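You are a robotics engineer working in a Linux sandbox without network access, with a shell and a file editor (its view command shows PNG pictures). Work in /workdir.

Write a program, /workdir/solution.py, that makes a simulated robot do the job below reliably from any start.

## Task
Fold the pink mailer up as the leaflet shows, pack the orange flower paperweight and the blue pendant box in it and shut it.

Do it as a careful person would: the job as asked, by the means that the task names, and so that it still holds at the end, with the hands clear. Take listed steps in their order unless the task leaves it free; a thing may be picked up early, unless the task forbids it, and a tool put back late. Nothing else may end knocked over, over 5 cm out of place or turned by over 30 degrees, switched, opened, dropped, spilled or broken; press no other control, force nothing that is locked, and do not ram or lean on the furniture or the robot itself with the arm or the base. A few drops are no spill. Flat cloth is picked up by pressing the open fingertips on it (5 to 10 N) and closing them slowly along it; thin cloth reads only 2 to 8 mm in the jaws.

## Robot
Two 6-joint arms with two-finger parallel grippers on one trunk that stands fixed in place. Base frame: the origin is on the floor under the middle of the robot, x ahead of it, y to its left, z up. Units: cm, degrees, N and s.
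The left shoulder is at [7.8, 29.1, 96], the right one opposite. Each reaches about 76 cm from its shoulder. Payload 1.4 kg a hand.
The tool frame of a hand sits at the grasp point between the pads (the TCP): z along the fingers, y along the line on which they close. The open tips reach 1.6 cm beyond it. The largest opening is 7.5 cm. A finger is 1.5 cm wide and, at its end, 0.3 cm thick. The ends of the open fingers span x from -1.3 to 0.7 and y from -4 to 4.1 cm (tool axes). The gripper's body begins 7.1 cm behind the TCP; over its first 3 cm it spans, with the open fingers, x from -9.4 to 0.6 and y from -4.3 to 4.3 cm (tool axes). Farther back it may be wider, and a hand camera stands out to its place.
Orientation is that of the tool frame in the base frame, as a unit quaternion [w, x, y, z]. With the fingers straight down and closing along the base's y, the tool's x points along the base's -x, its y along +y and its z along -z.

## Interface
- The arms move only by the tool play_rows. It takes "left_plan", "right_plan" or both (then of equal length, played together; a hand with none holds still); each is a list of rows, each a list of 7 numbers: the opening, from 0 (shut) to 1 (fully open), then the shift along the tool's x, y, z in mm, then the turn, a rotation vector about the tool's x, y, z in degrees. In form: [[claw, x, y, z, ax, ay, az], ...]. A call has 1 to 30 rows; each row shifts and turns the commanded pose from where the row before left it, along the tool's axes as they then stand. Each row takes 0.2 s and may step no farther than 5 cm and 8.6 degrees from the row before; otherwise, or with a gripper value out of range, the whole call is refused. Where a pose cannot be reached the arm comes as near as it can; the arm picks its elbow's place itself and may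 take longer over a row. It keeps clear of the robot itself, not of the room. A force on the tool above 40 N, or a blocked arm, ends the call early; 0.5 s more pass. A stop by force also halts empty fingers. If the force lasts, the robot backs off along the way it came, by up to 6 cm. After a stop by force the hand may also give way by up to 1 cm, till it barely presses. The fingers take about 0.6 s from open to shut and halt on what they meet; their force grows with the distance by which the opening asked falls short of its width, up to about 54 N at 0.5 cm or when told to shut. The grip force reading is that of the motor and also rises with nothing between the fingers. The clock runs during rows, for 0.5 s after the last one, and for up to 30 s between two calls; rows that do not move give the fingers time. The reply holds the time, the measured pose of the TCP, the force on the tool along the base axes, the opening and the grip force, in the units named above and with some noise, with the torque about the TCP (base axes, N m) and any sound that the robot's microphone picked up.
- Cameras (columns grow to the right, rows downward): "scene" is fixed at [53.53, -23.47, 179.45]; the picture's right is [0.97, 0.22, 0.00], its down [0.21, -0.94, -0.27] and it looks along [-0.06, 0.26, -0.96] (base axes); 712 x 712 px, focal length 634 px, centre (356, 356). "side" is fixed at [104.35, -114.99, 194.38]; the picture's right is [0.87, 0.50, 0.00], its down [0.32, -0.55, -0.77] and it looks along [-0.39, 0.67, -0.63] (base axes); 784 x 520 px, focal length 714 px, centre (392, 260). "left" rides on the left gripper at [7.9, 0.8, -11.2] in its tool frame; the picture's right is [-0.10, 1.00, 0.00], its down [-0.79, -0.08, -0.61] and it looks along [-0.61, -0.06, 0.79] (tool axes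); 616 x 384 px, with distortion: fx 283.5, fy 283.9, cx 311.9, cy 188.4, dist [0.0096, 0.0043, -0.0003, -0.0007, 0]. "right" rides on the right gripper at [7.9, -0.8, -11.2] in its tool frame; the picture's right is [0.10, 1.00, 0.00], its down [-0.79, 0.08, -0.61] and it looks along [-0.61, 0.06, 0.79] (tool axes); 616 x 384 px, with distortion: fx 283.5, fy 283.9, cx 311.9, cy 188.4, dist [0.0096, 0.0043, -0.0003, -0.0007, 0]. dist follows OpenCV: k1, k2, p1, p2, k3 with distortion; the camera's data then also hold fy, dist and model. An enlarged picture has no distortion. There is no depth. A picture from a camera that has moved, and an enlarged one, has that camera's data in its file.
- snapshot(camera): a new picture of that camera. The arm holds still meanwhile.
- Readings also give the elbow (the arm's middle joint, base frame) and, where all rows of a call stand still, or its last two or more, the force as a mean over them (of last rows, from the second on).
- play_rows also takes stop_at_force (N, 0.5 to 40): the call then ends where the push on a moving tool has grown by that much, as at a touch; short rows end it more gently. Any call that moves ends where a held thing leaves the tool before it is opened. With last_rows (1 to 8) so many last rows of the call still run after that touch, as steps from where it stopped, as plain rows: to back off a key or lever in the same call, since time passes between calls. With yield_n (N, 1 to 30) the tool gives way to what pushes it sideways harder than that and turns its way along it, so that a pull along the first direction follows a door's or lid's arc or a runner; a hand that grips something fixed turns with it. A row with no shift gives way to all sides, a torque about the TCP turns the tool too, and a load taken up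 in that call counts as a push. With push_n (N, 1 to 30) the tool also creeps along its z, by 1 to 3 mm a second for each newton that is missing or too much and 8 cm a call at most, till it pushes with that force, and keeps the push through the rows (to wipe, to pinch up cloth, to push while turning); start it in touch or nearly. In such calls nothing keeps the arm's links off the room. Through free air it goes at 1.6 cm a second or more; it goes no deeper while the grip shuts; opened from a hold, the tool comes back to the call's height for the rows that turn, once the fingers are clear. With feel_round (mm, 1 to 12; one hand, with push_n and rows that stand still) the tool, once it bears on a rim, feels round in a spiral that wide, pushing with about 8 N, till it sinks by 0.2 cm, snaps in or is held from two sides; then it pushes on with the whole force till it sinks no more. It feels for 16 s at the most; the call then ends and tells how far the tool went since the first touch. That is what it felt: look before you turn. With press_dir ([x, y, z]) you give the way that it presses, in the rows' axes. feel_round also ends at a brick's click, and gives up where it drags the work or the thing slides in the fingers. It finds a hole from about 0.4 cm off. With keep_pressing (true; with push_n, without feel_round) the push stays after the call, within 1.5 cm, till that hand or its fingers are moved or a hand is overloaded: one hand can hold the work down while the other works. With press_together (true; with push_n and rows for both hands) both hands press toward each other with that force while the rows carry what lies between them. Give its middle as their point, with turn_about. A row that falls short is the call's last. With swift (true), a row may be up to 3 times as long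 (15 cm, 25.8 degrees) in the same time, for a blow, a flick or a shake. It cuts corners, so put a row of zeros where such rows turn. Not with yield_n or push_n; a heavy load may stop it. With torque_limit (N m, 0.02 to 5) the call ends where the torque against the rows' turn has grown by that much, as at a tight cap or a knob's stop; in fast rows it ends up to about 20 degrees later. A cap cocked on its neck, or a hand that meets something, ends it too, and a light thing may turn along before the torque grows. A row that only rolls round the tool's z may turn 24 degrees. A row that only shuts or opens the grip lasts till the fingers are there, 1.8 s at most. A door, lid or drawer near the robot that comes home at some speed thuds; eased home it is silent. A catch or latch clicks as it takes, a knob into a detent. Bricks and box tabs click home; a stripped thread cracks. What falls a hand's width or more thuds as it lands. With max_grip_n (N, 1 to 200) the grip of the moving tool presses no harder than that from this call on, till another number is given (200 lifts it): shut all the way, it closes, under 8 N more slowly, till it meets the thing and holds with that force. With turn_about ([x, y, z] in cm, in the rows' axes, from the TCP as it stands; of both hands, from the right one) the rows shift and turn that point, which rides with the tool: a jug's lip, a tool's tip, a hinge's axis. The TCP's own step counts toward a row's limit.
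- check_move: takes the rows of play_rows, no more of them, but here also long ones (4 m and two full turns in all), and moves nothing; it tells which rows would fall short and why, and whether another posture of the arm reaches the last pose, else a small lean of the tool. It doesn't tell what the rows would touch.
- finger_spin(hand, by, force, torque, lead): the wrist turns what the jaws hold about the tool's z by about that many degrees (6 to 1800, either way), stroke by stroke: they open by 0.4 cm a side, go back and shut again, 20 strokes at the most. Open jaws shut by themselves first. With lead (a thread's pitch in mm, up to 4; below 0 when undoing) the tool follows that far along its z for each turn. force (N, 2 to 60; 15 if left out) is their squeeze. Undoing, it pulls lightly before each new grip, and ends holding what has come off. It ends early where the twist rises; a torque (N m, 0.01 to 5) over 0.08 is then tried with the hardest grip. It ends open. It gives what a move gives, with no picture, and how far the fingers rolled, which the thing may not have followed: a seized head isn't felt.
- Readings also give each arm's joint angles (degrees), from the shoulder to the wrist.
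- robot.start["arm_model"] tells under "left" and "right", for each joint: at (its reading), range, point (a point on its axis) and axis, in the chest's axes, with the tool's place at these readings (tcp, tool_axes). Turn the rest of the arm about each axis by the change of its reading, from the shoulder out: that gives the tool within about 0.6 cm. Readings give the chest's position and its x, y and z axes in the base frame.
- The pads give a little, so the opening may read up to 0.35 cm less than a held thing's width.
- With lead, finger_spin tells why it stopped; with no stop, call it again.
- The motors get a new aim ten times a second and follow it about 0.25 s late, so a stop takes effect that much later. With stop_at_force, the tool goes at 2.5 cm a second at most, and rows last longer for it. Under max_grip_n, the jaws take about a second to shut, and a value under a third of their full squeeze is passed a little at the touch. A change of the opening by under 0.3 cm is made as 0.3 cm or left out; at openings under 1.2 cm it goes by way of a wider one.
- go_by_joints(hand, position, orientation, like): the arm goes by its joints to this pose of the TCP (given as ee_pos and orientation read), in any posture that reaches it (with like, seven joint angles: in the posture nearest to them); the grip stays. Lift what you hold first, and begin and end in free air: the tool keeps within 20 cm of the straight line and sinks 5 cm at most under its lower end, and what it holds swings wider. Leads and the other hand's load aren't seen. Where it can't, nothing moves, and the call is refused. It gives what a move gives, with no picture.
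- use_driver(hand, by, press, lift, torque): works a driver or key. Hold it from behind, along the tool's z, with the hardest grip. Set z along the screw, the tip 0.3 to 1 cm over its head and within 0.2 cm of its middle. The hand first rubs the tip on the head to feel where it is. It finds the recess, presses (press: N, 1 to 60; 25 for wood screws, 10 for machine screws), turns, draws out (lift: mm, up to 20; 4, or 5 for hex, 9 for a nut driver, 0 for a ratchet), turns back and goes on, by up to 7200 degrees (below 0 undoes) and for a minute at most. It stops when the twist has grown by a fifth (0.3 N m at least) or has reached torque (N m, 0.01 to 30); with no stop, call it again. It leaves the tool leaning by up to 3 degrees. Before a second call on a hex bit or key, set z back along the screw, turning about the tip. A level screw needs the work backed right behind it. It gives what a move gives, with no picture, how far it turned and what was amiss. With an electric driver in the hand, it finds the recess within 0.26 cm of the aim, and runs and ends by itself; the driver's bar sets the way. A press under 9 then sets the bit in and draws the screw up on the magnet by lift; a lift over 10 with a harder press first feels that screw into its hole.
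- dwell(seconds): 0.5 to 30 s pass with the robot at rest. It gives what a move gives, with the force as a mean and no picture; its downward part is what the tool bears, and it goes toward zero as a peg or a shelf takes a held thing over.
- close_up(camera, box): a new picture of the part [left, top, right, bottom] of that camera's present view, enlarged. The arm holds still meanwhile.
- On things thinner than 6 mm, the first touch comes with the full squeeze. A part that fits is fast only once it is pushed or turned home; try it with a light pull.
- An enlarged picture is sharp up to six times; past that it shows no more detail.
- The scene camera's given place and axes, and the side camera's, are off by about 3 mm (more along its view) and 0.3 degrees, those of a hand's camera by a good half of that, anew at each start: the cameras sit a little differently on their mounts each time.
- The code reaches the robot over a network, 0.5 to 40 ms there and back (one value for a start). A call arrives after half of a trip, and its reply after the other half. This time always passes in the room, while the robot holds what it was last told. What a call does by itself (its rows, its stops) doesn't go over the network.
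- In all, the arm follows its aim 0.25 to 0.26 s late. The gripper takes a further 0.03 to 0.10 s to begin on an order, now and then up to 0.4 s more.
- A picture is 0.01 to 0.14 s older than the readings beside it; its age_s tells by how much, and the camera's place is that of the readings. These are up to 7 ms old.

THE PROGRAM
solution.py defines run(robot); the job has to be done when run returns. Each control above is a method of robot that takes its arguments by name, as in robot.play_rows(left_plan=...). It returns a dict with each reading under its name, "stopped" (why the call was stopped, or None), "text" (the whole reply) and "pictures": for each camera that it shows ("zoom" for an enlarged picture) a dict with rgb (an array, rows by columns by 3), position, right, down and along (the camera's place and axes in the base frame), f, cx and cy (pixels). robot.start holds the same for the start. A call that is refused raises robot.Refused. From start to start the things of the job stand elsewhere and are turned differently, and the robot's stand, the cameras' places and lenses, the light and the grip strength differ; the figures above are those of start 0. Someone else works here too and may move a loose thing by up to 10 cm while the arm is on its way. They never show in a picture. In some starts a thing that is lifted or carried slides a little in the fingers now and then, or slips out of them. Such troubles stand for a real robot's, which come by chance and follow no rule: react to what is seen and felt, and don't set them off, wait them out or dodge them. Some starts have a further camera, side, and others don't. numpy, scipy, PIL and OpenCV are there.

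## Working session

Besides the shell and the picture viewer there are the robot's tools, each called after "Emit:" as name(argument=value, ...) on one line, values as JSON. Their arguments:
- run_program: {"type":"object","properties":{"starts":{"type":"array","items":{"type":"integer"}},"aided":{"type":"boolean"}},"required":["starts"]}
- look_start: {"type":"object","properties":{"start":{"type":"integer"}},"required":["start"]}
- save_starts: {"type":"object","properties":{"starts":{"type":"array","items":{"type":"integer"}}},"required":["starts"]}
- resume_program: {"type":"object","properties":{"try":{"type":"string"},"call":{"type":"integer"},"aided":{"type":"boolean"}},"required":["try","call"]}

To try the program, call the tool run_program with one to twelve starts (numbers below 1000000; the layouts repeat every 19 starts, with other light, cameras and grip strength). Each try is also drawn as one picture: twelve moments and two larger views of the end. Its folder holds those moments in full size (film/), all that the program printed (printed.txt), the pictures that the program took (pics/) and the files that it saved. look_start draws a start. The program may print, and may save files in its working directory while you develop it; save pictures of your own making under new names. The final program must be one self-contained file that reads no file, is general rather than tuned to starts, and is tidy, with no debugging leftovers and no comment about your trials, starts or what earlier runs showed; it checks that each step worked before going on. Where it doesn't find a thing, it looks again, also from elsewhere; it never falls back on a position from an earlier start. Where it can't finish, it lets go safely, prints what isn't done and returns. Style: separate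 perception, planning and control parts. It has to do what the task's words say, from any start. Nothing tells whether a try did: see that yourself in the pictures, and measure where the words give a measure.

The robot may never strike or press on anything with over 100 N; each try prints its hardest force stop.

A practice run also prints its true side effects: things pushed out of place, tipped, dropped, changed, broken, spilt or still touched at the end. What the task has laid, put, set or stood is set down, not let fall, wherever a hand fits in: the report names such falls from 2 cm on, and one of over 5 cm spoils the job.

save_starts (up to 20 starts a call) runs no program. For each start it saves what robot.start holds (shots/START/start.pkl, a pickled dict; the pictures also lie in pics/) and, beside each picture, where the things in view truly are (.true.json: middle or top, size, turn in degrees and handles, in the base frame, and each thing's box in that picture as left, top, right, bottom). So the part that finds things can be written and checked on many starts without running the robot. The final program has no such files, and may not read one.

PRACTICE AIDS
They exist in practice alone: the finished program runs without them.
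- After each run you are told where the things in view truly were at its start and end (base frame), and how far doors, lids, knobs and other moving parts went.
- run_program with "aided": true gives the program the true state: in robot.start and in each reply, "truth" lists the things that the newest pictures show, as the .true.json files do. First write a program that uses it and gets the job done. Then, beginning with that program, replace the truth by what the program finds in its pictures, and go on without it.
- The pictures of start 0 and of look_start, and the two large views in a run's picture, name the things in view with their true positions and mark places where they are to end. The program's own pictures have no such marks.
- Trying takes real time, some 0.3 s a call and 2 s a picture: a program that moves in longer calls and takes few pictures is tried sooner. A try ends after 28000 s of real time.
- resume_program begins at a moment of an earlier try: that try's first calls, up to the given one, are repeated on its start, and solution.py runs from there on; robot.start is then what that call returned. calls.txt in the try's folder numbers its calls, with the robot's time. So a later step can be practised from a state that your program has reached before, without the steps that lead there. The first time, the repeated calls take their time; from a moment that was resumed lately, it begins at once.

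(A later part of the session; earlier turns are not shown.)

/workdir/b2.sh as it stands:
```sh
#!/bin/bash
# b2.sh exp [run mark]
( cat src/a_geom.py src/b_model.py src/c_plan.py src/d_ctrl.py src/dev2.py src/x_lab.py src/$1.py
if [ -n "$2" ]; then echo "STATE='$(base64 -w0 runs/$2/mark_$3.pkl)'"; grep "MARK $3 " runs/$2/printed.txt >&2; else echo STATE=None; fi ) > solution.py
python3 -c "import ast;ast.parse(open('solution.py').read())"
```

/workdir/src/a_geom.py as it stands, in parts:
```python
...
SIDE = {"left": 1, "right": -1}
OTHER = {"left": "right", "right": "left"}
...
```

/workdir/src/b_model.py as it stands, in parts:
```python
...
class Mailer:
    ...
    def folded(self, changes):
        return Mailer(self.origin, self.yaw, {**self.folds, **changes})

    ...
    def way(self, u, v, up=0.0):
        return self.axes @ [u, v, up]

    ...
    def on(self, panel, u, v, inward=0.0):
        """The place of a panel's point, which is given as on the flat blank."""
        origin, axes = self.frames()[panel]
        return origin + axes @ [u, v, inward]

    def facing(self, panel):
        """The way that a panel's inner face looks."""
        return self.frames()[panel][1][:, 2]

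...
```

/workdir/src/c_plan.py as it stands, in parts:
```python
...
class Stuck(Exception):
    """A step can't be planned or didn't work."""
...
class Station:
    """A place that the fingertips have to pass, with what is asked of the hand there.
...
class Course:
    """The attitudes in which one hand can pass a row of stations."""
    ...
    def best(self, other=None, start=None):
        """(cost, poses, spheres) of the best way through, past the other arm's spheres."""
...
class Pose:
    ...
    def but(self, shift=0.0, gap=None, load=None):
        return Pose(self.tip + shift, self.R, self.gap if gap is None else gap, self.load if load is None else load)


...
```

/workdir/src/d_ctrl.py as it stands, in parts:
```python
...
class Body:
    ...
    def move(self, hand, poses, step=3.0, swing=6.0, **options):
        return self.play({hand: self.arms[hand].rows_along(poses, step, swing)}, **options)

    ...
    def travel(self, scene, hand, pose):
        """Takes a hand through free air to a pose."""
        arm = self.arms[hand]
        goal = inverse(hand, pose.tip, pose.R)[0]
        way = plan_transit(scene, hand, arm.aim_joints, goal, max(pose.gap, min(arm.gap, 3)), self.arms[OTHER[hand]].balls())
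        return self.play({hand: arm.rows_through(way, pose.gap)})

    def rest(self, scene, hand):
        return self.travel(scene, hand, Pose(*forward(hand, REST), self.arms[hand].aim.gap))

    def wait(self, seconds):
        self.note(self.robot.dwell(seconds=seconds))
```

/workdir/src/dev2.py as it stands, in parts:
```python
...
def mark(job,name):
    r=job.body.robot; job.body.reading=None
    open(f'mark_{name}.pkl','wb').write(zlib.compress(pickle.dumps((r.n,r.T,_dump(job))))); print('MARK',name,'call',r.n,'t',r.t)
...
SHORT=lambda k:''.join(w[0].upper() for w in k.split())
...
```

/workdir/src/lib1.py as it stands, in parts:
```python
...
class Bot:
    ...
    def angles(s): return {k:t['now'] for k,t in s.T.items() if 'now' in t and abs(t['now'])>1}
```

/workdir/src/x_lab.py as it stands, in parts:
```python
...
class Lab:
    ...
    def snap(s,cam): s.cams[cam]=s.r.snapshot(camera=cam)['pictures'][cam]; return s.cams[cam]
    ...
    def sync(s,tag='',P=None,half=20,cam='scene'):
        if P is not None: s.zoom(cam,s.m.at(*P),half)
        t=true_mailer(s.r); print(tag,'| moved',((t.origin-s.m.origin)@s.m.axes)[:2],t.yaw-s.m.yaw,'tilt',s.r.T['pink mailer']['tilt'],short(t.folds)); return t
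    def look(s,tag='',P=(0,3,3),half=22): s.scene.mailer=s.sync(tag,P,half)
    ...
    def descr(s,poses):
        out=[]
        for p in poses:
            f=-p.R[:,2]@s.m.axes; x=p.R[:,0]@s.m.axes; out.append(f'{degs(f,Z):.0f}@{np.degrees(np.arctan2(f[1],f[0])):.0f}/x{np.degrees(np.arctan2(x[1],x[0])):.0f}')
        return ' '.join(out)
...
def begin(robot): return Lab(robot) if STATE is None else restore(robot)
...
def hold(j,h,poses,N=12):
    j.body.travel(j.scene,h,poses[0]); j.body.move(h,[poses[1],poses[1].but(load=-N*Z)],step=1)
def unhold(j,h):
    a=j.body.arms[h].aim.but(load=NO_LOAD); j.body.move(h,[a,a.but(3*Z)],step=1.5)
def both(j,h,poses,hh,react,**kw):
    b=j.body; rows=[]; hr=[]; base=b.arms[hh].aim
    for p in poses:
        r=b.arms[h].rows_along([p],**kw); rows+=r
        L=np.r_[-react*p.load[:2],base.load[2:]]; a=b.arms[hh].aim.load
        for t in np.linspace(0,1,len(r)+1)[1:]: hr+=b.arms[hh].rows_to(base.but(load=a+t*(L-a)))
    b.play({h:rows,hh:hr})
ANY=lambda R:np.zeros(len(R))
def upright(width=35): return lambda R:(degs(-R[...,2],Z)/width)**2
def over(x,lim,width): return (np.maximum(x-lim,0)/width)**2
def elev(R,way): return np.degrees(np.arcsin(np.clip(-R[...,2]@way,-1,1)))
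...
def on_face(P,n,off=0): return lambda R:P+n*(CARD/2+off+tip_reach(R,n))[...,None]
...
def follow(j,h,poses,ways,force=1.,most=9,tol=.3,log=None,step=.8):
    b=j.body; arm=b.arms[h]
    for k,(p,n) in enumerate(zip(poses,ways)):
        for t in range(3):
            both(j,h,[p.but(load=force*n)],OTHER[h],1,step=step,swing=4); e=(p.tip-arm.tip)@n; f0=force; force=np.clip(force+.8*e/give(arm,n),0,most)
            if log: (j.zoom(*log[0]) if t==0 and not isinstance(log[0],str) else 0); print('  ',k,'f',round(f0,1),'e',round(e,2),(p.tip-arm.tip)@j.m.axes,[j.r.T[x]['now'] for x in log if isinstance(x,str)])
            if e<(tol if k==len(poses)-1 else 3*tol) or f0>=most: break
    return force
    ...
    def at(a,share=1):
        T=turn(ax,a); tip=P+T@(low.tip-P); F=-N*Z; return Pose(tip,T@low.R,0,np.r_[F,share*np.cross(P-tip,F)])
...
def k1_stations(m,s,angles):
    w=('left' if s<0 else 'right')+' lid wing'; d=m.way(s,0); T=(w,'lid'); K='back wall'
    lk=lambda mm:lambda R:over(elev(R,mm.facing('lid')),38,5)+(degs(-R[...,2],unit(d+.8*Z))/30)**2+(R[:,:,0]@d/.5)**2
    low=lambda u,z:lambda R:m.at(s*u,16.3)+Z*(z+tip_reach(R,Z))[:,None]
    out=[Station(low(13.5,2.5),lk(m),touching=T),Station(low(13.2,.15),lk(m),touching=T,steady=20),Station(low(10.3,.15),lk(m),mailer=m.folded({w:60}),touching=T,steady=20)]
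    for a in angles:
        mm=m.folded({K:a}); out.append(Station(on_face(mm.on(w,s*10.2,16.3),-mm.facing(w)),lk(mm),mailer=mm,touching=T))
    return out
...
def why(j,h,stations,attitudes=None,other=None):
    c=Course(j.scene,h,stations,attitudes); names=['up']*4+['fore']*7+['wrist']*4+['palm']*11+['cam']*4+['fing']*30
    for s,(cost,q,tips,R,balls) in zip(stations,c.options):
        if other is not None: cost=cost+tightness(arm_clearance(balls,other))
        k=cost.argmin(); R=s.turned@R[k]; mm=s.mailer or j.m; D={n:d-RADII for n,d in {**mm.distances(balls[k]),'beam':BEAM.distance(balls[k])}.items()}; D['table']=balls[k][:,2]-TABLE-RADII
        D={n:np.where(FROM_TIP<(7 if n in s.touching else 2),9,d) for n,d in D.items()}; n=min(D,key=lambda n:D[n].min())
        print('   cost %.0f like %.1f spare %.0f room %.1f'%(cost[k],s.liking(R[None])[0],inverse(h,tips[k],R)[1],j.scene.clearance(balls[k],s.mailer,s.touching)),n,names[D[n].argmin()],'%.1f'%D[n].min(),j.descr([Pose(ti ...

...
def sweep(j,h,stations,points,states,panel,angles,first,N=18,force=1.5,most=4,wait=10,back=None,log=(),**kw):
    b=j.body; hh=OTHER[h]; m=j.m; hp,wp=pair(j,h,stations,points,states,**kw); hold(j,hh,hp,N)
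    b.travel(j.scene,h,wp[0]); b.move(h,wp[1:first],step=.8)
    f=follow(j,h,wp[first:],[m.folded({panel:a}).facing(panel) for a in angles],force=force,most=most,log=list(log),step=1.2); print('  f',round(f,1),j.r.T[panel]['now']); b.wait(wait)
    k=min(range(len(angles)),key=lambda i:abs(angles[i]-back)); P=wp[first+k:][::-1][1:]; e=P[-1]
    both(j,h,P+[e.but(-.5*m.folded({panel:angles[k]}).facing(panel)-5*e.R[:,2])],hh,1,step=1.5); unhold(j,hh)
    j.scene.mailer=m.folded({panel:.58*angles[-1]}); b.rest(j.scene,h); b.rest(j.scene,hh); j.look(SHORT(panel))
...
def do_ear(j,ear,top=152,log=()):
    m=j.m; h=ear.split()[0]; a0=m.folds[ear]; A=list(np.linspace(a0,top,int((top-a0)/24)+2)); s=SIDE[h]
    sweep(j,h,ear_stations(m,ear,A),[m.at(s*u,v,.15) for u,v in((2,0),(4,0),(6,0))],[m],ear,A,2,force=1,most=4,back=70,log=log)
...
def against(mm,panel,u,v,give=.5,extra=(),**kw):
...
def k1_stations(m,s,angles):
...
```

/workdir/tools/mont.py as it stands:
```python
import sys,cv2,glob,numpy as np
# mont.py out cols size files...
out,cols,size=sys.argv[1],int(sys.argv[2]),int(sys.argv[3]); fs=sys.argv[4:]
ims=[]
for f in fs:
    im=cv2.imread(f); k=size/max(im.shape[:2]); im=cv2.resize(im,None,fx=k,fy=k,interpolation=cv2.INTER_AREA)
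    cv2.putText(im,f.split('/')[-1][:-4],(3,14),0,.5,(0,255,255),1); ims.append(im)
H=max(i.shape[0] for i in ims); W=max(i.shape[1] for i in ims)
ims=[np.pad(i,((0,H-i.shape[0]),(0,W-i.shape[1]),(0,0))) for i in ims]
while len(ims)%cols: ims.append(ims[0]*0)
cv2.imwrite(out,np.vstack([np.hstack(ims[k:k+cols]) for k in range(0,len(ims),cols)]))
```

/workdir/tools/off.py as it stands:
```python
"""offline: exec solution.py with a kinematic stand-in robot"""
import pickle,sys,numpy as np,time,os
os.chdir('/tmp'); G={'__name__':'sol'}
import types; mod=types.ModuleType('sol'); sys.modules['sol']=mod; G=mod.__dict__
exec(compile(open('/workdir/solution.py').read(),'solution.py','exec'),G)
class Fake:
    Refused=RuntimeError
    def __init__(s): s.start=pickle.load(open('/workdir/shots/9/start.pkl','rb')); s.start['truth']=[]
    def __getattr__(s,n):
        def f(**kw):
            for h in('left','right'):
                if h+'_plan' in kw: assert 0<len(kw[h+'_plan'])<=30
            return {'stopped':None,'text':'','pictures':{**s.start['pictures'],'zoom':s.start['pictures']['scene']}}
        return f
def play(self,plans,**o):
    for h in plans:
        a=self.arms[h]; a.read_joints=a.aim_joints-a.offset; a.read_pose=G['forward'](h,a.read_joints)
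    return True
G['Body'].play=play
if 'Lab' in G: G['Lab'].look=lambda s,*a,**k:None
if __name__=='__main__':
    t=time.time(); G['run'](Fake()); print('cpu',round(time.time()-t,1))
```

```bash
cd /workdir && cut -c1-220 runs/044_start9/printed.txt | head -70; ls runs/044_start9/pics runs/044_start9/film | head -60
```

```text
pair left [18.7 12.6  6.1] hold [ 1.   -0.    0.47] 24@-68/x2 work 48@-167/x-86 48@-167/x-86 48@-167/x-86 48@-167/x-86 56@-169/x-85 56@-169/x-85 56@-169/x-85 56@-169/x-85 56@-169/x-85 56@180/x-90
   0 f 1.5 e 0.96 [ 0.98 -0.32  0.91] [4.6, 1.0, 52.0]
   0 f 3.1 e 0.56 [ 0.84 -0.33  0.5 ] [7.0, 1.2, 51.4]
   1 f 3.5 e 0.8 [ 0.89 -0.14  0.83] [20.2, 5.1, 51.3]
   2 f 3.5 e 0.44 [ 0.88 -0.01  0.61] [40.9, 5.4, 48.3]
   3 f 3.5 e 0.28 [0.86 0.03 0.66] [61.5, 5.4, 41.1]
   4 f 3.5 e -0.17 [0.76 0.33 0.91] [85.7, 4.6, 28.5]
   5 f 3.2 e 0.23 [ 0.91 -0.33  0.84] [99.8, 4.6, 28.1]
  f 3.5 99.8
BW | moved [0.45 0.34] -5.0 tilt 0 FW=90 BW=56 L=1 RFE=-28 RIW=17 LFE=-28 LIW=22 LLW=28
MARK K call 186 t 0
pair left [5.9 0.9 4.5] hold [ 4.   -0.    0.43] 16@-30/x-91 work 24@-90/x-28 24@-90/x-28 24@-90/x-28 24@-90/x-28 24@-90/x-28 16@-90/x-29 8@-135/x-30 8@180/x-30 8@180/x-30 8@180/x-30 8@180/x-30
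   0 f 1 e -0.24 [ 0.11 -0.21  0.  ] [-21.2, 90.3]
   1 f 0.7 e -0.13 [ 0.03 -0.13 -0.05] [-5.4, 90.3]
   2 f 0.6 e -0.04 [-0.09 -0.01 -0.14] [13.0, 90.3]
   3 f 0.5 e -0.31 [-0.09 -0.32 -0.03] [37.8, 91.0]
   4 f 0.3 e 0.89 [0.57 0.83 0.3 ] [41.4, 93.9]
   5 f 1.3 e 1.77 [1.59 2.   0.29] [41.5, 94.0]
   5 f 4.0 e 1.35 [1.19 1.85 0.11] [46.9, 93.6]
   6 f 4.0 e -1.26 [-1.13  0.61 -0.5 ] [124.8, 84.5]
   7 f 1.8 e -0.63 [-0.35  0.55 -0.28] [136.9, 84.3]
   8 f 0.9 e -0.3 [0.21 0.46 0.21] [154.2, 84.3]
  f 0.6 154.2
LFE | moved [0.01 0.1 ] 0.0 tilt 0 FW=84 BW=55 L=1 RFE=-28 RIW=17 LFE=92 LIW=22 LLW=28
MARK LFE call 206 t 0
pair right [6.6 0.8 5.4] hold [-4.    0.    0.46] 16@-150/x-119 work 24@-90/x-152 24@-90/x-152 24@-90/x-152 24@-90/x-152 24@-90/x-152 24@-90/x-152 16@-60/x-150 8@-45/x-150 8@-45/x-150 8@-45/x-150 8@-45/x-150
  f 0.6 147.6
RFE | moved [0.01 0.1 ] 0.0 tilt 0 FW=81 BW=55 L=1 RFE=88 RIW=17 LFE=92 LIW=22 LLW=28
MARK RFE call 225 t 0
pair left [17.8  0.8 17. ] hold [2.   0.   0.43] 16@-30/x-91 work 32@162/x-32 32@162/x-32 32@162/x-32 32@162/x-32 32@180/x-34 32@-162/x-35 32@-144/x-33 32@-144/x-33 32@-144/x-33 40@-135/x-33
  f 3.1 143.1
LBE | moved [0. 0.] 0.0 tilt 0 FW=81 BW=46 RFE=88 RIW=17 LFE=92 LBE=86 LIW=22 LLW=28
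MARK LBE call 244 t 0
[117.7   1.2 116.5]
   cost 7 like 5.7 spare 12 room 1.8 right lid wing fing 3.5 32@18/x177 other 11.1
   cost 72 like 7.7 spare 18 room -0.7 right lid wing fing 0.6 40@-0/x-37 other 10.5
   cost 20 like 13.3 spare 13 room 0.1 right lid wing palm 0.8 32@-0/x-90 other 12.8
   cost 4 like 2.5 spare 18 room 1.1 right lid wing palm 2.0 40@-0/x-90 other 13.4
   cost 1 like 0.7 spare 20 room 1.6 right lid wing palm 2.2 40@-0/x-90 other 11.9
   cost 0 like 0.2 spare 23 room 3.1 right back ear fing 4.3 24@-0/x-148 other 6.3
   cost 0 like 0.1 spare 25 room 4.6 right front ear fing 4.5 16@-30/x-149 other 3.8
   cost 0 like 0.0 spare 16 room 2.8 right lid wing palm 3.4 8@-45/x-120 other 3.0
   cost 0 like 0.1 spare 19 room 3.8 back wall fing 3.7 16@-60/x-91 other 2.2
   cost 0 like 0.2 spare 23 room 2.9 back wall fing 2.7 24@-45/x-93 other 2.4
   holder
   cost 0 like 0.0 spare 24 room 4.9 table fing 4.9 0@0/x-180 
   cost 0 like 0.0 spare 25 room 2.7 table fing 2.3 0@0/x-180 
Traceback (most recent call last):
  File "solution.py", line 914, in run
    for e in('right front ear','left back ear','right back ear'): do_ear(j,e); mark(j,SHORT(e))
                                                                  ~~~~~~^^^^^
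  File "solution.py", line 872, in do_ear
    sweep(j,h,ear_stations(m,ear,A),[m.at(s*u,v,.15) for u,v in((2,0),(4,0),(6,0))],[m],ear,A,2,force=1,most=4,back=70,log=log)
    ~~~~~^^^^^^^^^^^^^^^^^^^^^^^^^^^^^^^^^^^^^^^^^^^^^^^^^^^^^^^^^^^^^^^^^^^^^^^^^^^^^^^^^^^^^^^^^^^^^^^^^^^^^^^^^^^^^^^^^^^^^^
  File "solution.py", line 853, in sweep
    b=j.body; hh=OTHER[h]; m=j.m; hp,wp=pair(j,h,stations,points,states,**kw); hold(j,hh,hp,N)
                                        ~~~~^^^^^^^^^^^^^^^^^^^^^^^^^^^^^^^^^
  File "solution.py", line 747, in pair
    if best[0]>=45: print(np.round(best[:3],1)); why(j,h,stations,attitudes,best[5][1]); print('   holder'); why(j,hh,best[6]); raise Stuck('pair')
                                                                                                                                ^^^^^^^^^^^^^^^^^^^
<run_path>.Stuck: pair
runs/044_start9/film:
00_303s.png
01_303s.png
02_320s.png
03_337s.png
04_355s.png
05_382s.png
06_382s.png
07_403s.png
08_424s.png
09_448s.png
10_472s.png
11_478s.png

runs/044_start9/pics:
207_zoom.json
207_zoom.png
208_scene.json
208_scene.png
215_zoom.json
215_zoom.png
218_zoom.json
218_zoom.png
220_zoom.json
220_zoom.png
222_zoom.json
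222_zoom.png
224_zoom.json
224_zoom.png
226_zoom.json
226_zoom.png
233_zoom.json
233_zoom.png
255_zoom.json
255_zoom.png
276_zoom.json
276_zoom.png
297_zoom.json
297_zoom.png
```

View /workdir/runs/044_start9/film.png

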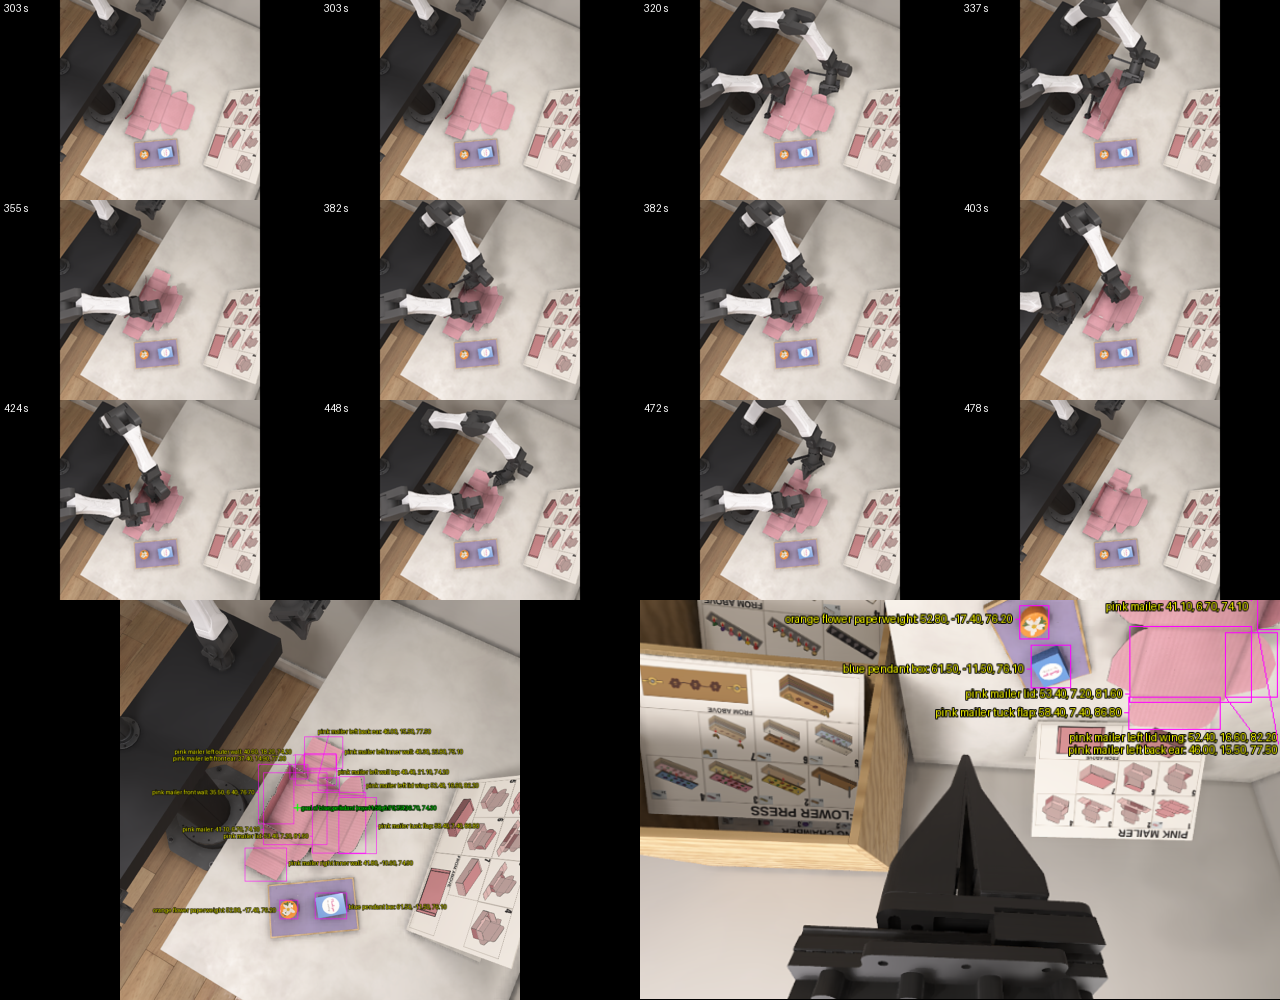

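```bash
cd /workdir
cat >> src/x_lab.py <<'EOF'
def pair(j,h,stations,points,states,gap=0,attitudes=None,hold_on=('base',),hold_like=ANY,limit=60):
    b=j.body; hh=OTHER[h]; work=Course(j.scene,h,stations,attitudes); _,_,free=work.best(); best=None
    for k,P in enumerate(points):
        lk=lambda R:upright(38)(R)+(np.abs(R[...,2,1])*gap*3)**2+hold_like(R)
        st=[Station(on_face(P+2.5*Z,Z),lk,gap,touching=hold_on)]+[Station(on_face(P,Z),lambda R:lk(R)*.3,gap,mailer=mm,touching=hold_on,steady=30) for mm in states]
        holder=Course(j.scene,hh,st); c,hp,hb=holder.best(free[::max(1,len(free)//4)],b.arms[hh].aim_joints)
        c2,wp,wb=work.best(hb[1],b.arms[h].aim_joints); c,hp,hb=holder.best(wb,b.arms[hh].aim_joints)
        if best is None or c+c2+1.5*k<best[0]: best=(c+c2+1.5*k,c,c2,hp,wp,hb,st)
    if best[0]>=limit: print(np.round(best[:3],1)); why(j,h,stations,attitudes,best[5][1]); print('   holder'); why(j,hh,best[6]); raise Stuck('pair')
    print('pair',h,np.round(best[:3],1),'hold',(best[3][1].tip-j.m.origin)@j.m.axes,j.descr(best[3][:1]),'work',j.descr(best[4])); return best[3],best[4]
def do_K2(j,h='left',top=150,log=()):
    m=j.m; K='back wall'; s=SIDE[h]; a0=m.folds[K]; A=[a0+5,82,100,115,128,137,144,top]; T=(K,'lid'); w=[]
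    for a in A:
        mm=m.folded({K:a}); n=-mm.facing(K); u=-s*np.interp(a,[90,135],[5.8,2]); v=np.interp(a,[100,128,137],[15.3,11.5,9.7])
        w.append(Station(on_face(mm.on(K,u,v),n),lambda R,n=n:over(-elev(R,n),-12,10)+upright(60)(R),mailer=mm,touching=T+(h+' lid wing',)))
    f=w[0]; n=-m.facing(K); w=[Station(lambda R,k=k:f.place(R)+1.8*n-k*R[...,2],f.liking,mailer=m,touching=f.touching if k==0 else (),steady=20) for k in(8,0)]+w
    o=OTHER[h]
    sweep(j,h,w,[m.at(s*u,-1.5,.15) for u in(8,10.5,13)],[m.folded({K:a}) for a in(100,125,top)],K,A,2,N=24,most=14,back=82,log=log,gap=5.5,hold_on=('base',o+' outer wall',o+' wall top'),hold_like=lambda R:(R[...,1]@m.way(1,0)/.2)**2)
def ear_stations(m,ear,angles):
    s=1 if 'right' in ear else -1; sv=1 if 'back' in ear else -1
    out=[against(m.folded({ear:a}),ear,s*12.1,sv*(5.15+np.interp(a,[0,75,150],[1.1,2.1,1.1])),.3) for a in angles]
    f=out[0]; n=-m.folded({ear:angles[0]}).facing(ear)
    return [Station(lambda R,k=k:f.place(R)+.8*n-k*R[...,2],f.liking,mailer=m,touching=(ear,) if k==0 else (),steady=20) for k in(5,0)]+out
EOF
cat > src/e26.py <<'EOF'
def run(robot):
    j=begin(robot); b=j.body; j.snap('scene'); m=j.m
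    do_K2(j,log=[('scene',m.at(0,3,4),16),'back wall','lid','left back ear']); mark(j,'K2')
    for e,w in(('left back ear','back wall'),('right back ear','back wall'),('left front ear','front wall'),('right front ear','front wall')): do_ear(j,e,log=[e,w]); mark(j,SHORT(e))
EOF
./b2.sh e26 044_start9 K && python3 tools/off.py | grep -v '^   [0-9] f' | cut -c1-250
```

```text
[66.1 27.9 35.2]
   cost 6 like 5.7 spare 18 room 2.7 table palm 3.3 72@180/x62 other 27.2
   cost 7 like 5.7 spare 15 room 1.3 left lid wing fing 1.7 72@180/x-80 other 21.1
   cost 8 like 3.2 spare 14 room 0.4 left lid wing fing 0.9 72@171/x18 other 20.1
   cost 2 like 1.4 spare 16 room 1.8 tuck flap fing 2.0 56@169/x-75 other 18.4
   cost 0 like 0.2 spare 16 room 2.0 tuck flap fing 1.8 24@158/x-92 other 16.4
   cost 0 like 0.0 spare 17 room 1.9 tuck flap cam 2.5 8@135/x-120 other 10.7
   cost 0 like 0.0 spare 26 room 2.0 tuck flap palm 2.6 0@0/x-30 other 6.0
   cost 0 like 0.0 spare 22 room 2.6 lid palm 3.2 0@0/x-180 other 3.8
   cost 0 like 0.0 spare 23 room 3.6 lid palm 4.2 0@0/x-180 other 3.8
   cost 0 like 0.0 spare 23 room 4.3 base fing 4.4 0@0/x-180 other 3.8
   holder
   cost 0 like 0.0 spare 24 room 2.0 right front ear fing 1.2 0@0/x-0 
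   cost 6 like 2.6 spare 40 room 0.6 right lid wing palm 1.2 40@-15/x4 
   cost 5 like 0.5 spare 37 room 0.3 table cam 0.9 48@-0/x-0 
   cost 1 like 0.3 spare 35 room 1.1 right lid wing fing 0.8 40@-0/x-0 MARK K call 186 t 0
Traceback (most recent call last):
  File "/workdir/tools/off.py", line 22, in <module>
    t=time.time(); G['run'](Fake()); print('cpu',round(time.time()-t,1))
                   ~~~~~~~~^^^^^^^^
  File "solution.py", line 935, in run
    do_K2(j,log=[('scene',m.at(0,3,4),16),'back wall','lid','left back ear']); mark(j,'K2')
    ~~~~~^^^^^^^^^^^^^^^^^^^^^^^^^^^^^^^^^^^^^^^^^^^^^^^^^^^^^^^^^^^^^^^^^^^^
  File "solution.py", line 927, in do_K2
    sweep(j,h,w,[m.at(s*u,-1.5,.15) for u in(8,10.5,13)],[m.folded({K:a}) for a in(100,125,top)],K,A,2,N=24,most=14,back=82,log=log,gap=5.5,hold_on=('base',o+' outer wall',o+' wall top'),hold_like=lambda R:(R[...,1]@m.way(1,0)/.2)**2)
    ~~~~~^^^^^^^^^^^^^^^^^^^^^^^^^^^^^^^^^^^^^^^^^^^^^^^^^^^^^^^^^^^^^^^^^^^^^^^^^^^^^^^^^^^^^^^^^^^^^^^^^^^^^^^^^^^^^^^^^^^^^^^^^^^^^^^^^^^^^^^^^^^^^^^^^^^^^^^^^^^^^^^^^^^^^^^^^^^^^^^^^^^^^^^^^^^^^^^^^^^^^^^^^^^^^^^^^^^^^^^^^^^^^^^^^
  File "solution.py", line 853, in sweep
    b=j.body; hh=OTHER[h]; m=j.m; hp,wp=pair(j,h,stations,points,states,**kw); hold(j,hh,hp,N)
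                                        ~~~~^^^^^^^^^^^^^^^^^^^^^^^^^^^^^^^^^
  File "solution.py", line 918, in pair
    if best[0]>=limit: print(np.round(best[:3],1)); why(j,h,stations,attitudes,best[5][1]); print('   holder'); why(j,hh,best[6]); raise Stuck('pair')
                                                                                                                                   ^^^^^^^^^^^^^^^^^^^
sol.Stuck: pair
```

```bash
cd /workdir && cat >> src/x_lab.py <<'EOF'
def do_K(j,h='left',top=150,log=()):
    m=j.m; b=j.body; K='back wall'; s=SIDE[h]; o=OTHER[h]; A=(12,28,45,62,80,95); ways=lambda A:[m.folded({K:a}).facing(K) for a in A]
    st=k1_stations(m,-s,A); hp,wp=pair(j,h,st,[m.at(s*u,v,.15) for u,v in((1,0),(3,-1),(5,-1))],[m,m.folded({K:A[-1]})]); hold(j,o,hp,20)
    b.travel(j.scene,h,wp[0]); b.move(h,wp[1:4],step=.8); follow(j,h,wp[4:],ways(A),force=2.5,most=3.5,step=1.2)
    both(j,h,wp[6:9][::-1],o,1); unhold(j,o); j.scene.mailer=m.folded({K:52}); j.sync('K1',(0,3,3),20)
    A=[45,62,80,100,115,128,137,144,top]; w=st[6:9]
    for a in A[3:]:
        mm=m.folded({K:a}); n=-mm.facing(K); u=-s*np.interp(a,[90,135],[5.8,2]); v=np.interp(a,[100,128,137],[15.3,11.5,9.7])
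        w.append(Station(on_face(mm.on(K,u,v),n),lambda R,n=n:over(-elev(R,n),-12,10)+upright(60)(R),mailer=mm,touching=(K,'lid',h+' lid wing')))
    w[0].attitudes=wp[6].R[None]
    hp,wp=pair(j,h,w,[m.at(s*u,-1.5,.15) for u in(10.5,13,8)],[m.folded({K:a}) for a in(100,125,top)],gap=5.5,hold_on=('base',o+' outer wall',o+' wall top'),hold_like=lambda R:(R[...,1]@m.way(1,0)/.2)**2)
    hold(j,o,hp,24); f=follow(j,h,wp[1:],ways(A[1:]),force=1.5,most=14,log=list(log),step=1.2); b.wait(10)
    e=wp[2]; both(j,h,wp[2:-1][::-1]+[e.but(-7*e.R[:,2])],o,1,step=1.5); unhold(j,o)
    j.scene.mailer=m.folded({K:90}); b.rest(j.scene,h); b.rest(j.scene,o); j.look('K')
EOF
sed -i 's/do_K2(/do_K(/' src/e26.py; ./b2.sh e26 042_start9 F && python3 tools/off.py | grep -v '^   [0-9] f' | cut -c1-250
```

```text
pair left [16.9 10.9  6. ] hold [ 1.  -0.   0.6] 32@-36/x5 work 48@-167/x-86 48@-167/x-86 48@-167/x-86 48@-167/x-86 56@-169/x-85 56@-169/x-85 56@-169/x-85 56@-169/x-85 56@-169/x-85 64@-170/x-84
K1 | moved [0. 0.] 0.0 tilt 0 FW=91 RFE=-28 RIW=17 LFE=-28 LIW=22 LLW=20
pair left [19.3 12.4  5.4] hold [13.   -1.5   0.45] 16@-0/x180 work 56@-169/x-85 56@180/x-90 56@180/x-90 40@165/x-93 32@162/x-93 32@162/x-93 32@162/x-93 32@162/x-93 32@162/x-93
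TEXT 173 ['']
MARK K2 call 173 t 0
pair left [38.   6.2 28.7] hold [6.   0.   0.65] 40@-15/x38 work 32@180/x-64 32@180/x-64 32@180/x-64 32@180/x-64 40@-165/x-63 48@-141/x-57 48@-129/x-53 56@-124/x-49 48@-103/x-84 48@-90/x-90
  f 1.0 0.3
TEXT 174 ['']
MARK LBE call 174 t 0
pair right [38.2  3.7 34.5] hold [-2.    0.    0.52] 24@-135/x177 work 24@-0/x-118 24@-0/x-118 24@-0/x-118 40@-30/x-120 40@-45/x-123 48@-51/x-127 48@-51/x-127 56@-45/x-126 56@-45/x-126 64@-50/x-131
  f 1.0 0.6
TEXT 175 ['']
MARK RBE call 175 t 0
pair left [24.9  5.6 16.2] hold [6.   0.   0.52] 24@-45/x3 work 24@-135/x177 24@-135/x177 24@-135/x177 24@-135/x177 24@-135/x177 24@-135/x177 24@-158/x178 32@-162/x177 40@-165/x176 40@-165/x176 40@180/x-180
  f 1.0 -27.5
TEXT 176 ['']
MARK LFE call 176 t 0
pair right [20.6  7.1 12. ] hold [-4.    0.    0.51] 24@-158/x148 work 32@-54/x-149 32@-54/x-149 32@-54/x-149 24@-45/x-149 24@-45/x-149 24@-45/x-149 24@-45/x-149 24@-45/x-149 32@-36/x-147 32@-18/x-145 24@-0/x-148
  f 1.0 -27.5
TEXT 177 ['']
MARK RFE call 177 t 0
cpu 23.7MARK F call 162 t 0
```

Emit:
resume_program(try="042_start9", call=162, aided=true)

```text
start 9: the program crashed; ended at 419 s after 59 calls; force stops 0; side effects: none; picture: runs/045_start9/film.png
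truly, at the start (base frame, cm): pink mailer middle [41.8, 21.4, 74.1], turned -86.0 degrees; orange flower paperweight middle [52.8, -17.4, 76.2], turned -56.0 degrees; pink mailer inside top [42.2, 21.4, 74.3], turned -86.0 degrees; blue pendant box middle [61.5, -11.5, 76.1], turned -51.0 degrees; pink mailer front wall middle [34.1, 20.8, 74.1], turned to 0.0 degrees (shut 90.0, open 0.0); pink mailer left front ear middle [33.4, 31.5, 74.1], turned to -0.0 degrees (shut 90.0, open 0.0); pink mailer right front ear middle [35.0, 10.1, 74.1], turned to -0.0 degrees (shut 90.0, open 0.0); pink mailer left outer wall middle [41.0, 32.8, 74.1], turned to -0.0 degrees (shut 90.0, open 0.0); pink mailer right outer wall middle [42.7, 9.9, 74.1], turned to -0.0 degrees (shut 90.0, open 0.0); pink mailer left wall top middle [40.8, 35.8, 74.1], turned to -0.0 degrees (shut 90.0, open 0.0); pink mailer back wall middle [49.6, 21.9, 74.1], turned to -0.0 degrees (shut 90.0, open 0.0); pink mailer left inner wall middle [40.6, 38.7, 74.1], turned to -0.0 degrees (shut 90.0, open 0.0); pink mailer right wall top middle [42.9, 6.9, 74.1], turned to -0.0 degrees (shut 90.0, open 0.0); pink mailer left back ear middle [48.7, 32.6, 74.1], turned to 0.0 degrees (shut 90.0, open 0.0); pink mailer right back ear middle [50.3, 11.2, 74.1], turned to 0.0 degrees (shut 90.0, open 0.0); pink mailer right inner wall middle [43.1, 4.0, 74.1], turned to -0.0 degrees (shut 90.0, open 0.0)
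truly, at the end (base frame, cm): pink mailer middle [37.7, 5.1, 74.1], turned -72.0 degrees; orange flower paperweight middle [52.8, -17.4, 76.2], turned -56.0 degrees; pink mailer inside top [38.1, 5.2, 74.3], turned -72.0 degrees; blue pendant box middle [61.5, -11.5, 76.1], turned -51.0 degrees; pink mailer left lid wing middle [45.0, 17.3, 83.0], turned to 24.7 degrees (shut 90.0, open 0.0); pink mailer left inner wall middle [32.5, 21.5, 75.1], turned to 22.4 degrees (shut 90.0, open 0.0); pink mailer tuck flap middle [52.9, 9.9, 87.9], turned to -1.1 degrees (shut 90.0, open 0.0); pink mailer left back ear middle [39.5, 14.7, 77.5], turned to 87.6 degrees (shut 90.0, open 0.0); pink mailer left front ear middle [28.7, 13.2, 76.7], turned to -27.5 degrees (shut 90.0, open 0.0); pink mailer left wall top middle [33.3, 18.9, 74.2], turned to -0.1 degrees (shut 90.0, open 0.0); pink mailer lid middle [48.4, 8.5, 82.4], turned to -7.9 degrees (shut 90.0, open 0.0); pink mailer left outer wall middle [34.2, 16.1, 74.2], turned to 0.0 degrees (shut 90.0, open 0.0); pink mailer right front ear middle [35.0, -6.7, 76.7], turned to -27.5 degrees (shut 90.0, open 0.0); pink mailer right inner wall middle [42.9, -11.4, 74.9], turned to 17.1 degrees (shut 90.0, open 0.0); pink mailer front wall middle [32.8, 3.6, 76.8], turned to 90.8 degrees (shut 90.0, open 0.0); pink mailer back wall middle [44.0, 7.1, 76.4], turned to 57.6 degrees (shut 90.0, open 0.0)
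truly, parts that move: pink mailer front wall turns from 90 (shut) to 0 (open) degrees: 0 at the start, 0 to 90.9 on the way, 90.8 at the end; pink mailer left front ear turns from 90 (shut) to 0 (open) degrees: -0 at the start, -27.5 to -0 on the way, -27.5 at the end; pink mailer right front ear turns from 90 (shut) to 0 (open) degrees: -0 at the start, -27.5 to -0 on the way, -27.5 at the end; pink mailer left outer wall turns from 90 (shut) to 0 (open) degrees: -0 at the start, -0 to -0 on the way, 0 at the end; pink mailer right outer wall turns from 90 (shut) to 0 (open) degrees: -0 at the start, -0 to 1.6 on the way, 0 at the end; pink mailer left wall top turns from 90 (shut) to 0 (open) degrees: -0 at the start, -0.1 to -0 on the way, -0.1 at the end; pink mailer back wall turns from 90 (shut) to 0 (open) degrees: -0 at the start, -0 to 130.1 on the way, 57.6 at the end; pink mailer left inner wall turns from 90 (shut) to 0 (open) degrees: -0 at the start, -0 to 22.4 on the way, 22.4 at the end
7.1   1.5 214.1]
   cost 14 like 12.9 spare 19 room 1.2 right inner wall fing 3.2 48@-13/x-71 other 17.7
   cost 100 like 12.9 spare 19 room -1.5 table fing 0.7 48@-13/x-71 other 14.6
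   cost 38 like 28.3 spare 8 room 0.3 right lid wing palm 1.0 16@30/x179 other 6.5
   cost 7 like 6.8 spare 22 room 1.3 right lid wing fing 2.0 40@-15/x-68 other 12.7
   cost 1 like 1.0 spare 18 room 1.6 right inner wall fing 3.4 24@-0/x-148 other 8.2
   cost 0 like 0.2 spare 23 room 2.3 right lid wing palm 4.2 24@-0/x180 other 5.5
   cost 0 like 0.0 spare 19 room 2.6 right lid wing palm 3.2 8@-0/x-150 other 2.6
   cost 0 like 0.0 spare 23 room 2.7 right lid wing palm 3.3 8@-45/x-150 other 2.3
   cost 0 like 0.1 spare 23 room 2.5 right lid wing fing 3.1 16@-60/x-91 other 3.6
   cost 0 like 0.1 spare 23 room 2.2 back wall fing 2.3 16@-90/x-121 other 1.9
   holder
   cost 0 like 0.0 spare 29 room 4.3 front wall fing 4.0 0@0/x180 
   cost 0 like 0.0 spare 29 room 2.3 table fing 2.3 0@0/x180 
Traceback (most recent call last):
  File "solution.py", line 950, in run
    for e,w in(('left back ear','back wall'),('right back ear','back wall'),('left front ear','front wall'),('right front ear','front wall')): do_ear(j,e,log=[e,w]); mark(j,SHORT(e))
                                                                                                                                               ~~~~~~^^^^^^^^^^^^^^^
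  File "solution.py", line 872, in do_ear
    sweep(j,h,ear_stations(m,ear,A),[m.at(s*u,v,.15) for u,v in((2,0),(4,0),(6,0))],[m],ear,A,2,force=1,most=4,back=70,log=log)
    ~~~~~^^^^^^^^^^^^^^^^^^^^^^^^^^^^^^^^^^^^^^^^^^^^^^^^^^^^^^^^^^^^^^^^^^^^^^^^^^^^^^^^^^^^^^^^^^^^^^^^^^^^^^^^^^^^^^^^^^^^^^
  File "solution.py", line 853, in sweep
    b=j.body; hh=OTHER[h]; m=j.m; hp,wp=pair(j,h,stations,points,states,**kw); hold(j,hh,hp,N)
                                        ~~~~^^^^^^^^^^^^^^^^^^^^^^^^^^^^^^^^^
  File "solution.py", line 918, in pair
    if best[0]>=limit: print(np.round(best[:3],1)); why(j,h,stations,attitudes,best[5][1]); print('   holder'); why(j,hh,best[6]); raise Stuck('pair')
                                                                                                                                   ^^^^^^^^^^^^^^^^^^^
<run_path>.Stuck: pair
```

```bash
cd /workdir && cut -c1-200 runs/045_start9/printed.txt | head -34; ls runs/045_start9/pics; cd runs/045_start9/pics; python3 ../../../tools/mont.py /workdir/pics/m.png 4 400 $(ls *zoom.png | tail -11 | head -8)
```

```text
pair left [16.9 10.9  6. ] hold [ 1.  -0.   0.6] 32@-36/x5 work 48@-167/x-86 48@-167/x-86 48@-167/x-86 48@-167/x-86 56@-169/x-85 56@-169/x-85 56@-169/x-85 56@-169/x-85 56@-169/x-85 64@-170/x-84
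TEXT 173 ['the right forearm leant on something, up to 7 N']
TEXT 174 ['the right forearm leant on something, up to 7 N']
K1 | moved [ 1.06 -1.06] 1.0 tilt 0 FW=91 BW=52 L=2 RFE=-28 RIW=17 LFE=-28 LIW=22 LLW=29
pair left [19.3 12.4  5.4] hold [13.   -1.5   0.45] 16@-0/x180 work 56@-169/x-85 56@180/x-90 56@180/x-90 40@165/x-93 32@162/x-93 32@162/x-93 32@162/x-93 32@162/x-93 32@162/x-93
   0 f 1.5 e 0.28 [ 0.05 -0.43 -0.22] [55.2, 1.5, 0.3]
   1 f 2.0 e -0.57 [-0.03  0.65  0.41] [73.8, 1.7, 0.3]
   2 f 1.1 e 0.39 [-0.13 -0.36 -0.24] [87.1, 3.1, 0.3]
   3 f 1.6 e -0.02 [-0.02  0.03 -0.01] [103.0, 3.3, 0.3]
   4 f 1.6 e 0.65 [ 0.21 -0.66 -0.21] [106.9, 2.3, 0.3]
   5 f 2.5 e 1.23 [-0.39 -0.36 -1.34] [108.3, 0.4, 0.3]
   5 f 4.2 e 0.87 [-0.34  0.   -1.2 ] [111.0, -3.5, 0.3]
   6 f 5.5 e 1.04 [-0.42  0.08 -1.34] [117.6, -12.3, 0.3]
   6 f 7.1 e 0.65 [-0.37  0.44 -1.12] [121.1, -16.8, 0.3]
   7 f 8.1 e 0.52 [-0.19  0.75 -1.04] [130.1, -29.1, 0.3]
   7 f 9.0 e -0.19 [ 0.28 -0.57  0.55] [127.3, -25.1, 0.3]
K | moved [ 1.59 -3.05] 10.0 tilt 0 FW=91 BW=64 L=-8 TF=-1 RFE=-28 RBE=-1 RIW=17 LFE=-28 LIW=22 LLW=25
MARK K2 call 203 t 0
pair left [14.8  0.7 12.6] hold [ 4.   -0.    0.46] 16@-60/x-91 work 32@126/x-61 32@126/x-61 32@126/x-61 40@165/x-68 32@180/x-64 32@-162/x-62 32@-144/x-59 32@-126/x-57 32@-108/x-55 32@-108/x-55
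   0 f 1 e -0.49 [0.36 0.68 0.27] [4.2, 63.9]
   1 f 0.4 e -0.02 [0.49 0.5  0.52] [26.7, 63.9]
   2 f 0.4 e 0.02 [0.18 0.21 0.1 ] [45.4, 63.9]
   3 f 0.4 e 0.17 [0.35 0.52 0.21] [62.8, 63.9]
   4 f 0.7 e 0.17 [0.18 0.33 0.15] [80.9, 62.9]
   5 f 1.0 e -0.28 [-0.39  0.25 -0.17] [105.9, 62.3]
   6 f 0.6 e -0.54 [-0.78 -0.06 -0.32] [131.1, 57.6]
   7 f 0.0 e -0.03 [-0.12 -0.05 -0.17] [146.1, 57.6]
  f 0.0 146.1
LBE | moved [0. 0.] 0.0 tilt 0 FW=91 BW=58 L=-8 TF=-1 RFE=-28 RBE=-1 RIW=17 LFE=-28 LBE=88 LIW=22 LLW=25
MARK LBE call 221 t 0
[217.1   1.5 214.1]
   cost 14 like 12.9 spare 19 room 1.2 right inner wall fing 3.2 48@-13/x-71 other 17.7
   cost 100 like 12.9 spare 19 room -1.5 table fing 0.7 48@-13/x-71 other 14.6
   cost 38 like 28.3 spare 8 room 0.3 right lid wing palm 1.0 16@30/x179 other 6.5
207_zoom.json
207_zoom.png
208_scene.json
208_scene.png
222_zoom.json
222_zoom.png
227_zoom.json
227_zoom.png
229_zoom.json
229_zoom.png
231_zoom.json
231_zoom.png
233_zoom.json
233_zoom.png
235_zoom.json
235_zoom.png
237_zoom.json
237_zoom.png
240_zoom.json
240_zoom.png
243_zoom.json
243_zoom.png
251_zoom.json
251_zoom.png
271_zoom.json
271_zoom.png
```

View /workdir/pics/m.png

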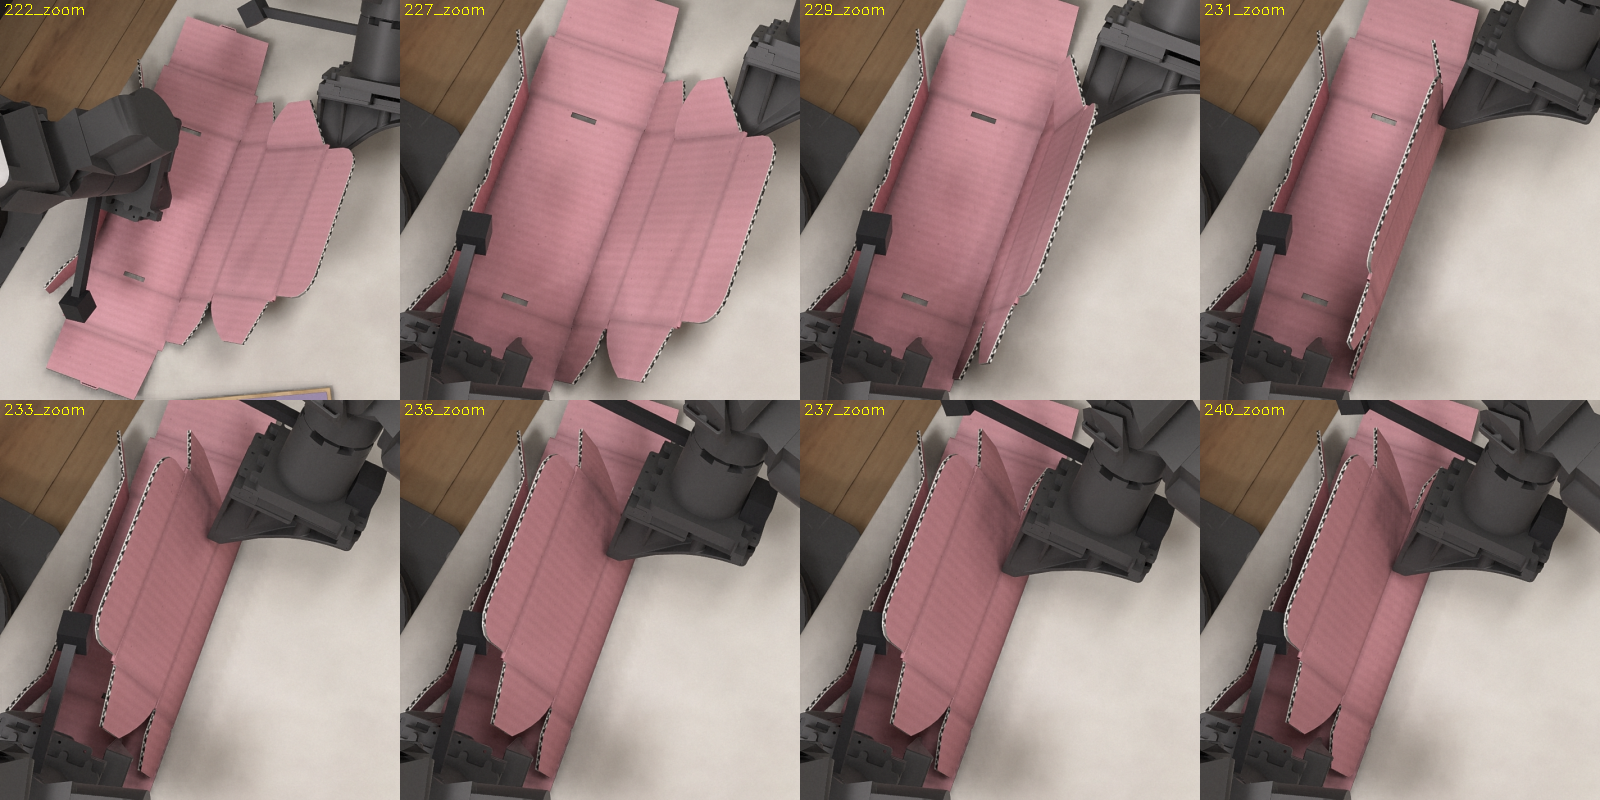

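```bash
cd /workdir && sed -n '163,181p' runs/045_start9/calls.txt | cut -c1-150; ls runs/045_start9/film; cd runs/045_start9/film; python3 ../../../tools/mont.py /workdir/pics/m.png 3 520 02* 03* 04*
```

```text
163 303.1 s snapshot
164 310.5 s play_rows
165 312.6 s play_rows
166 315.8 s play_rows
167 319.0 s play_rows
168 320.2 s play_rows
169 321.3 s play_rows
170 322.4 s play_rows
171 323.6 s play_rows
172 324.8 s play_rows
173 326.0 s play_rows
174 327.5 s play_rows
175 329.6 s play_rows
176 329.6 s close_up
177 339.2 s play_rows
178 341.8 s play_rows
179 342.9 s play_rows
180 342.9 s close_up
181 344.1 s play_rows
00_303s.png
01_303s.png
02_303s.png
03_319s.png
04_339s.png
05_339s.png
06_363s.png
07_363s.png
08_384s.png
09_409s.png
10_409s.png
11_419s.png
```

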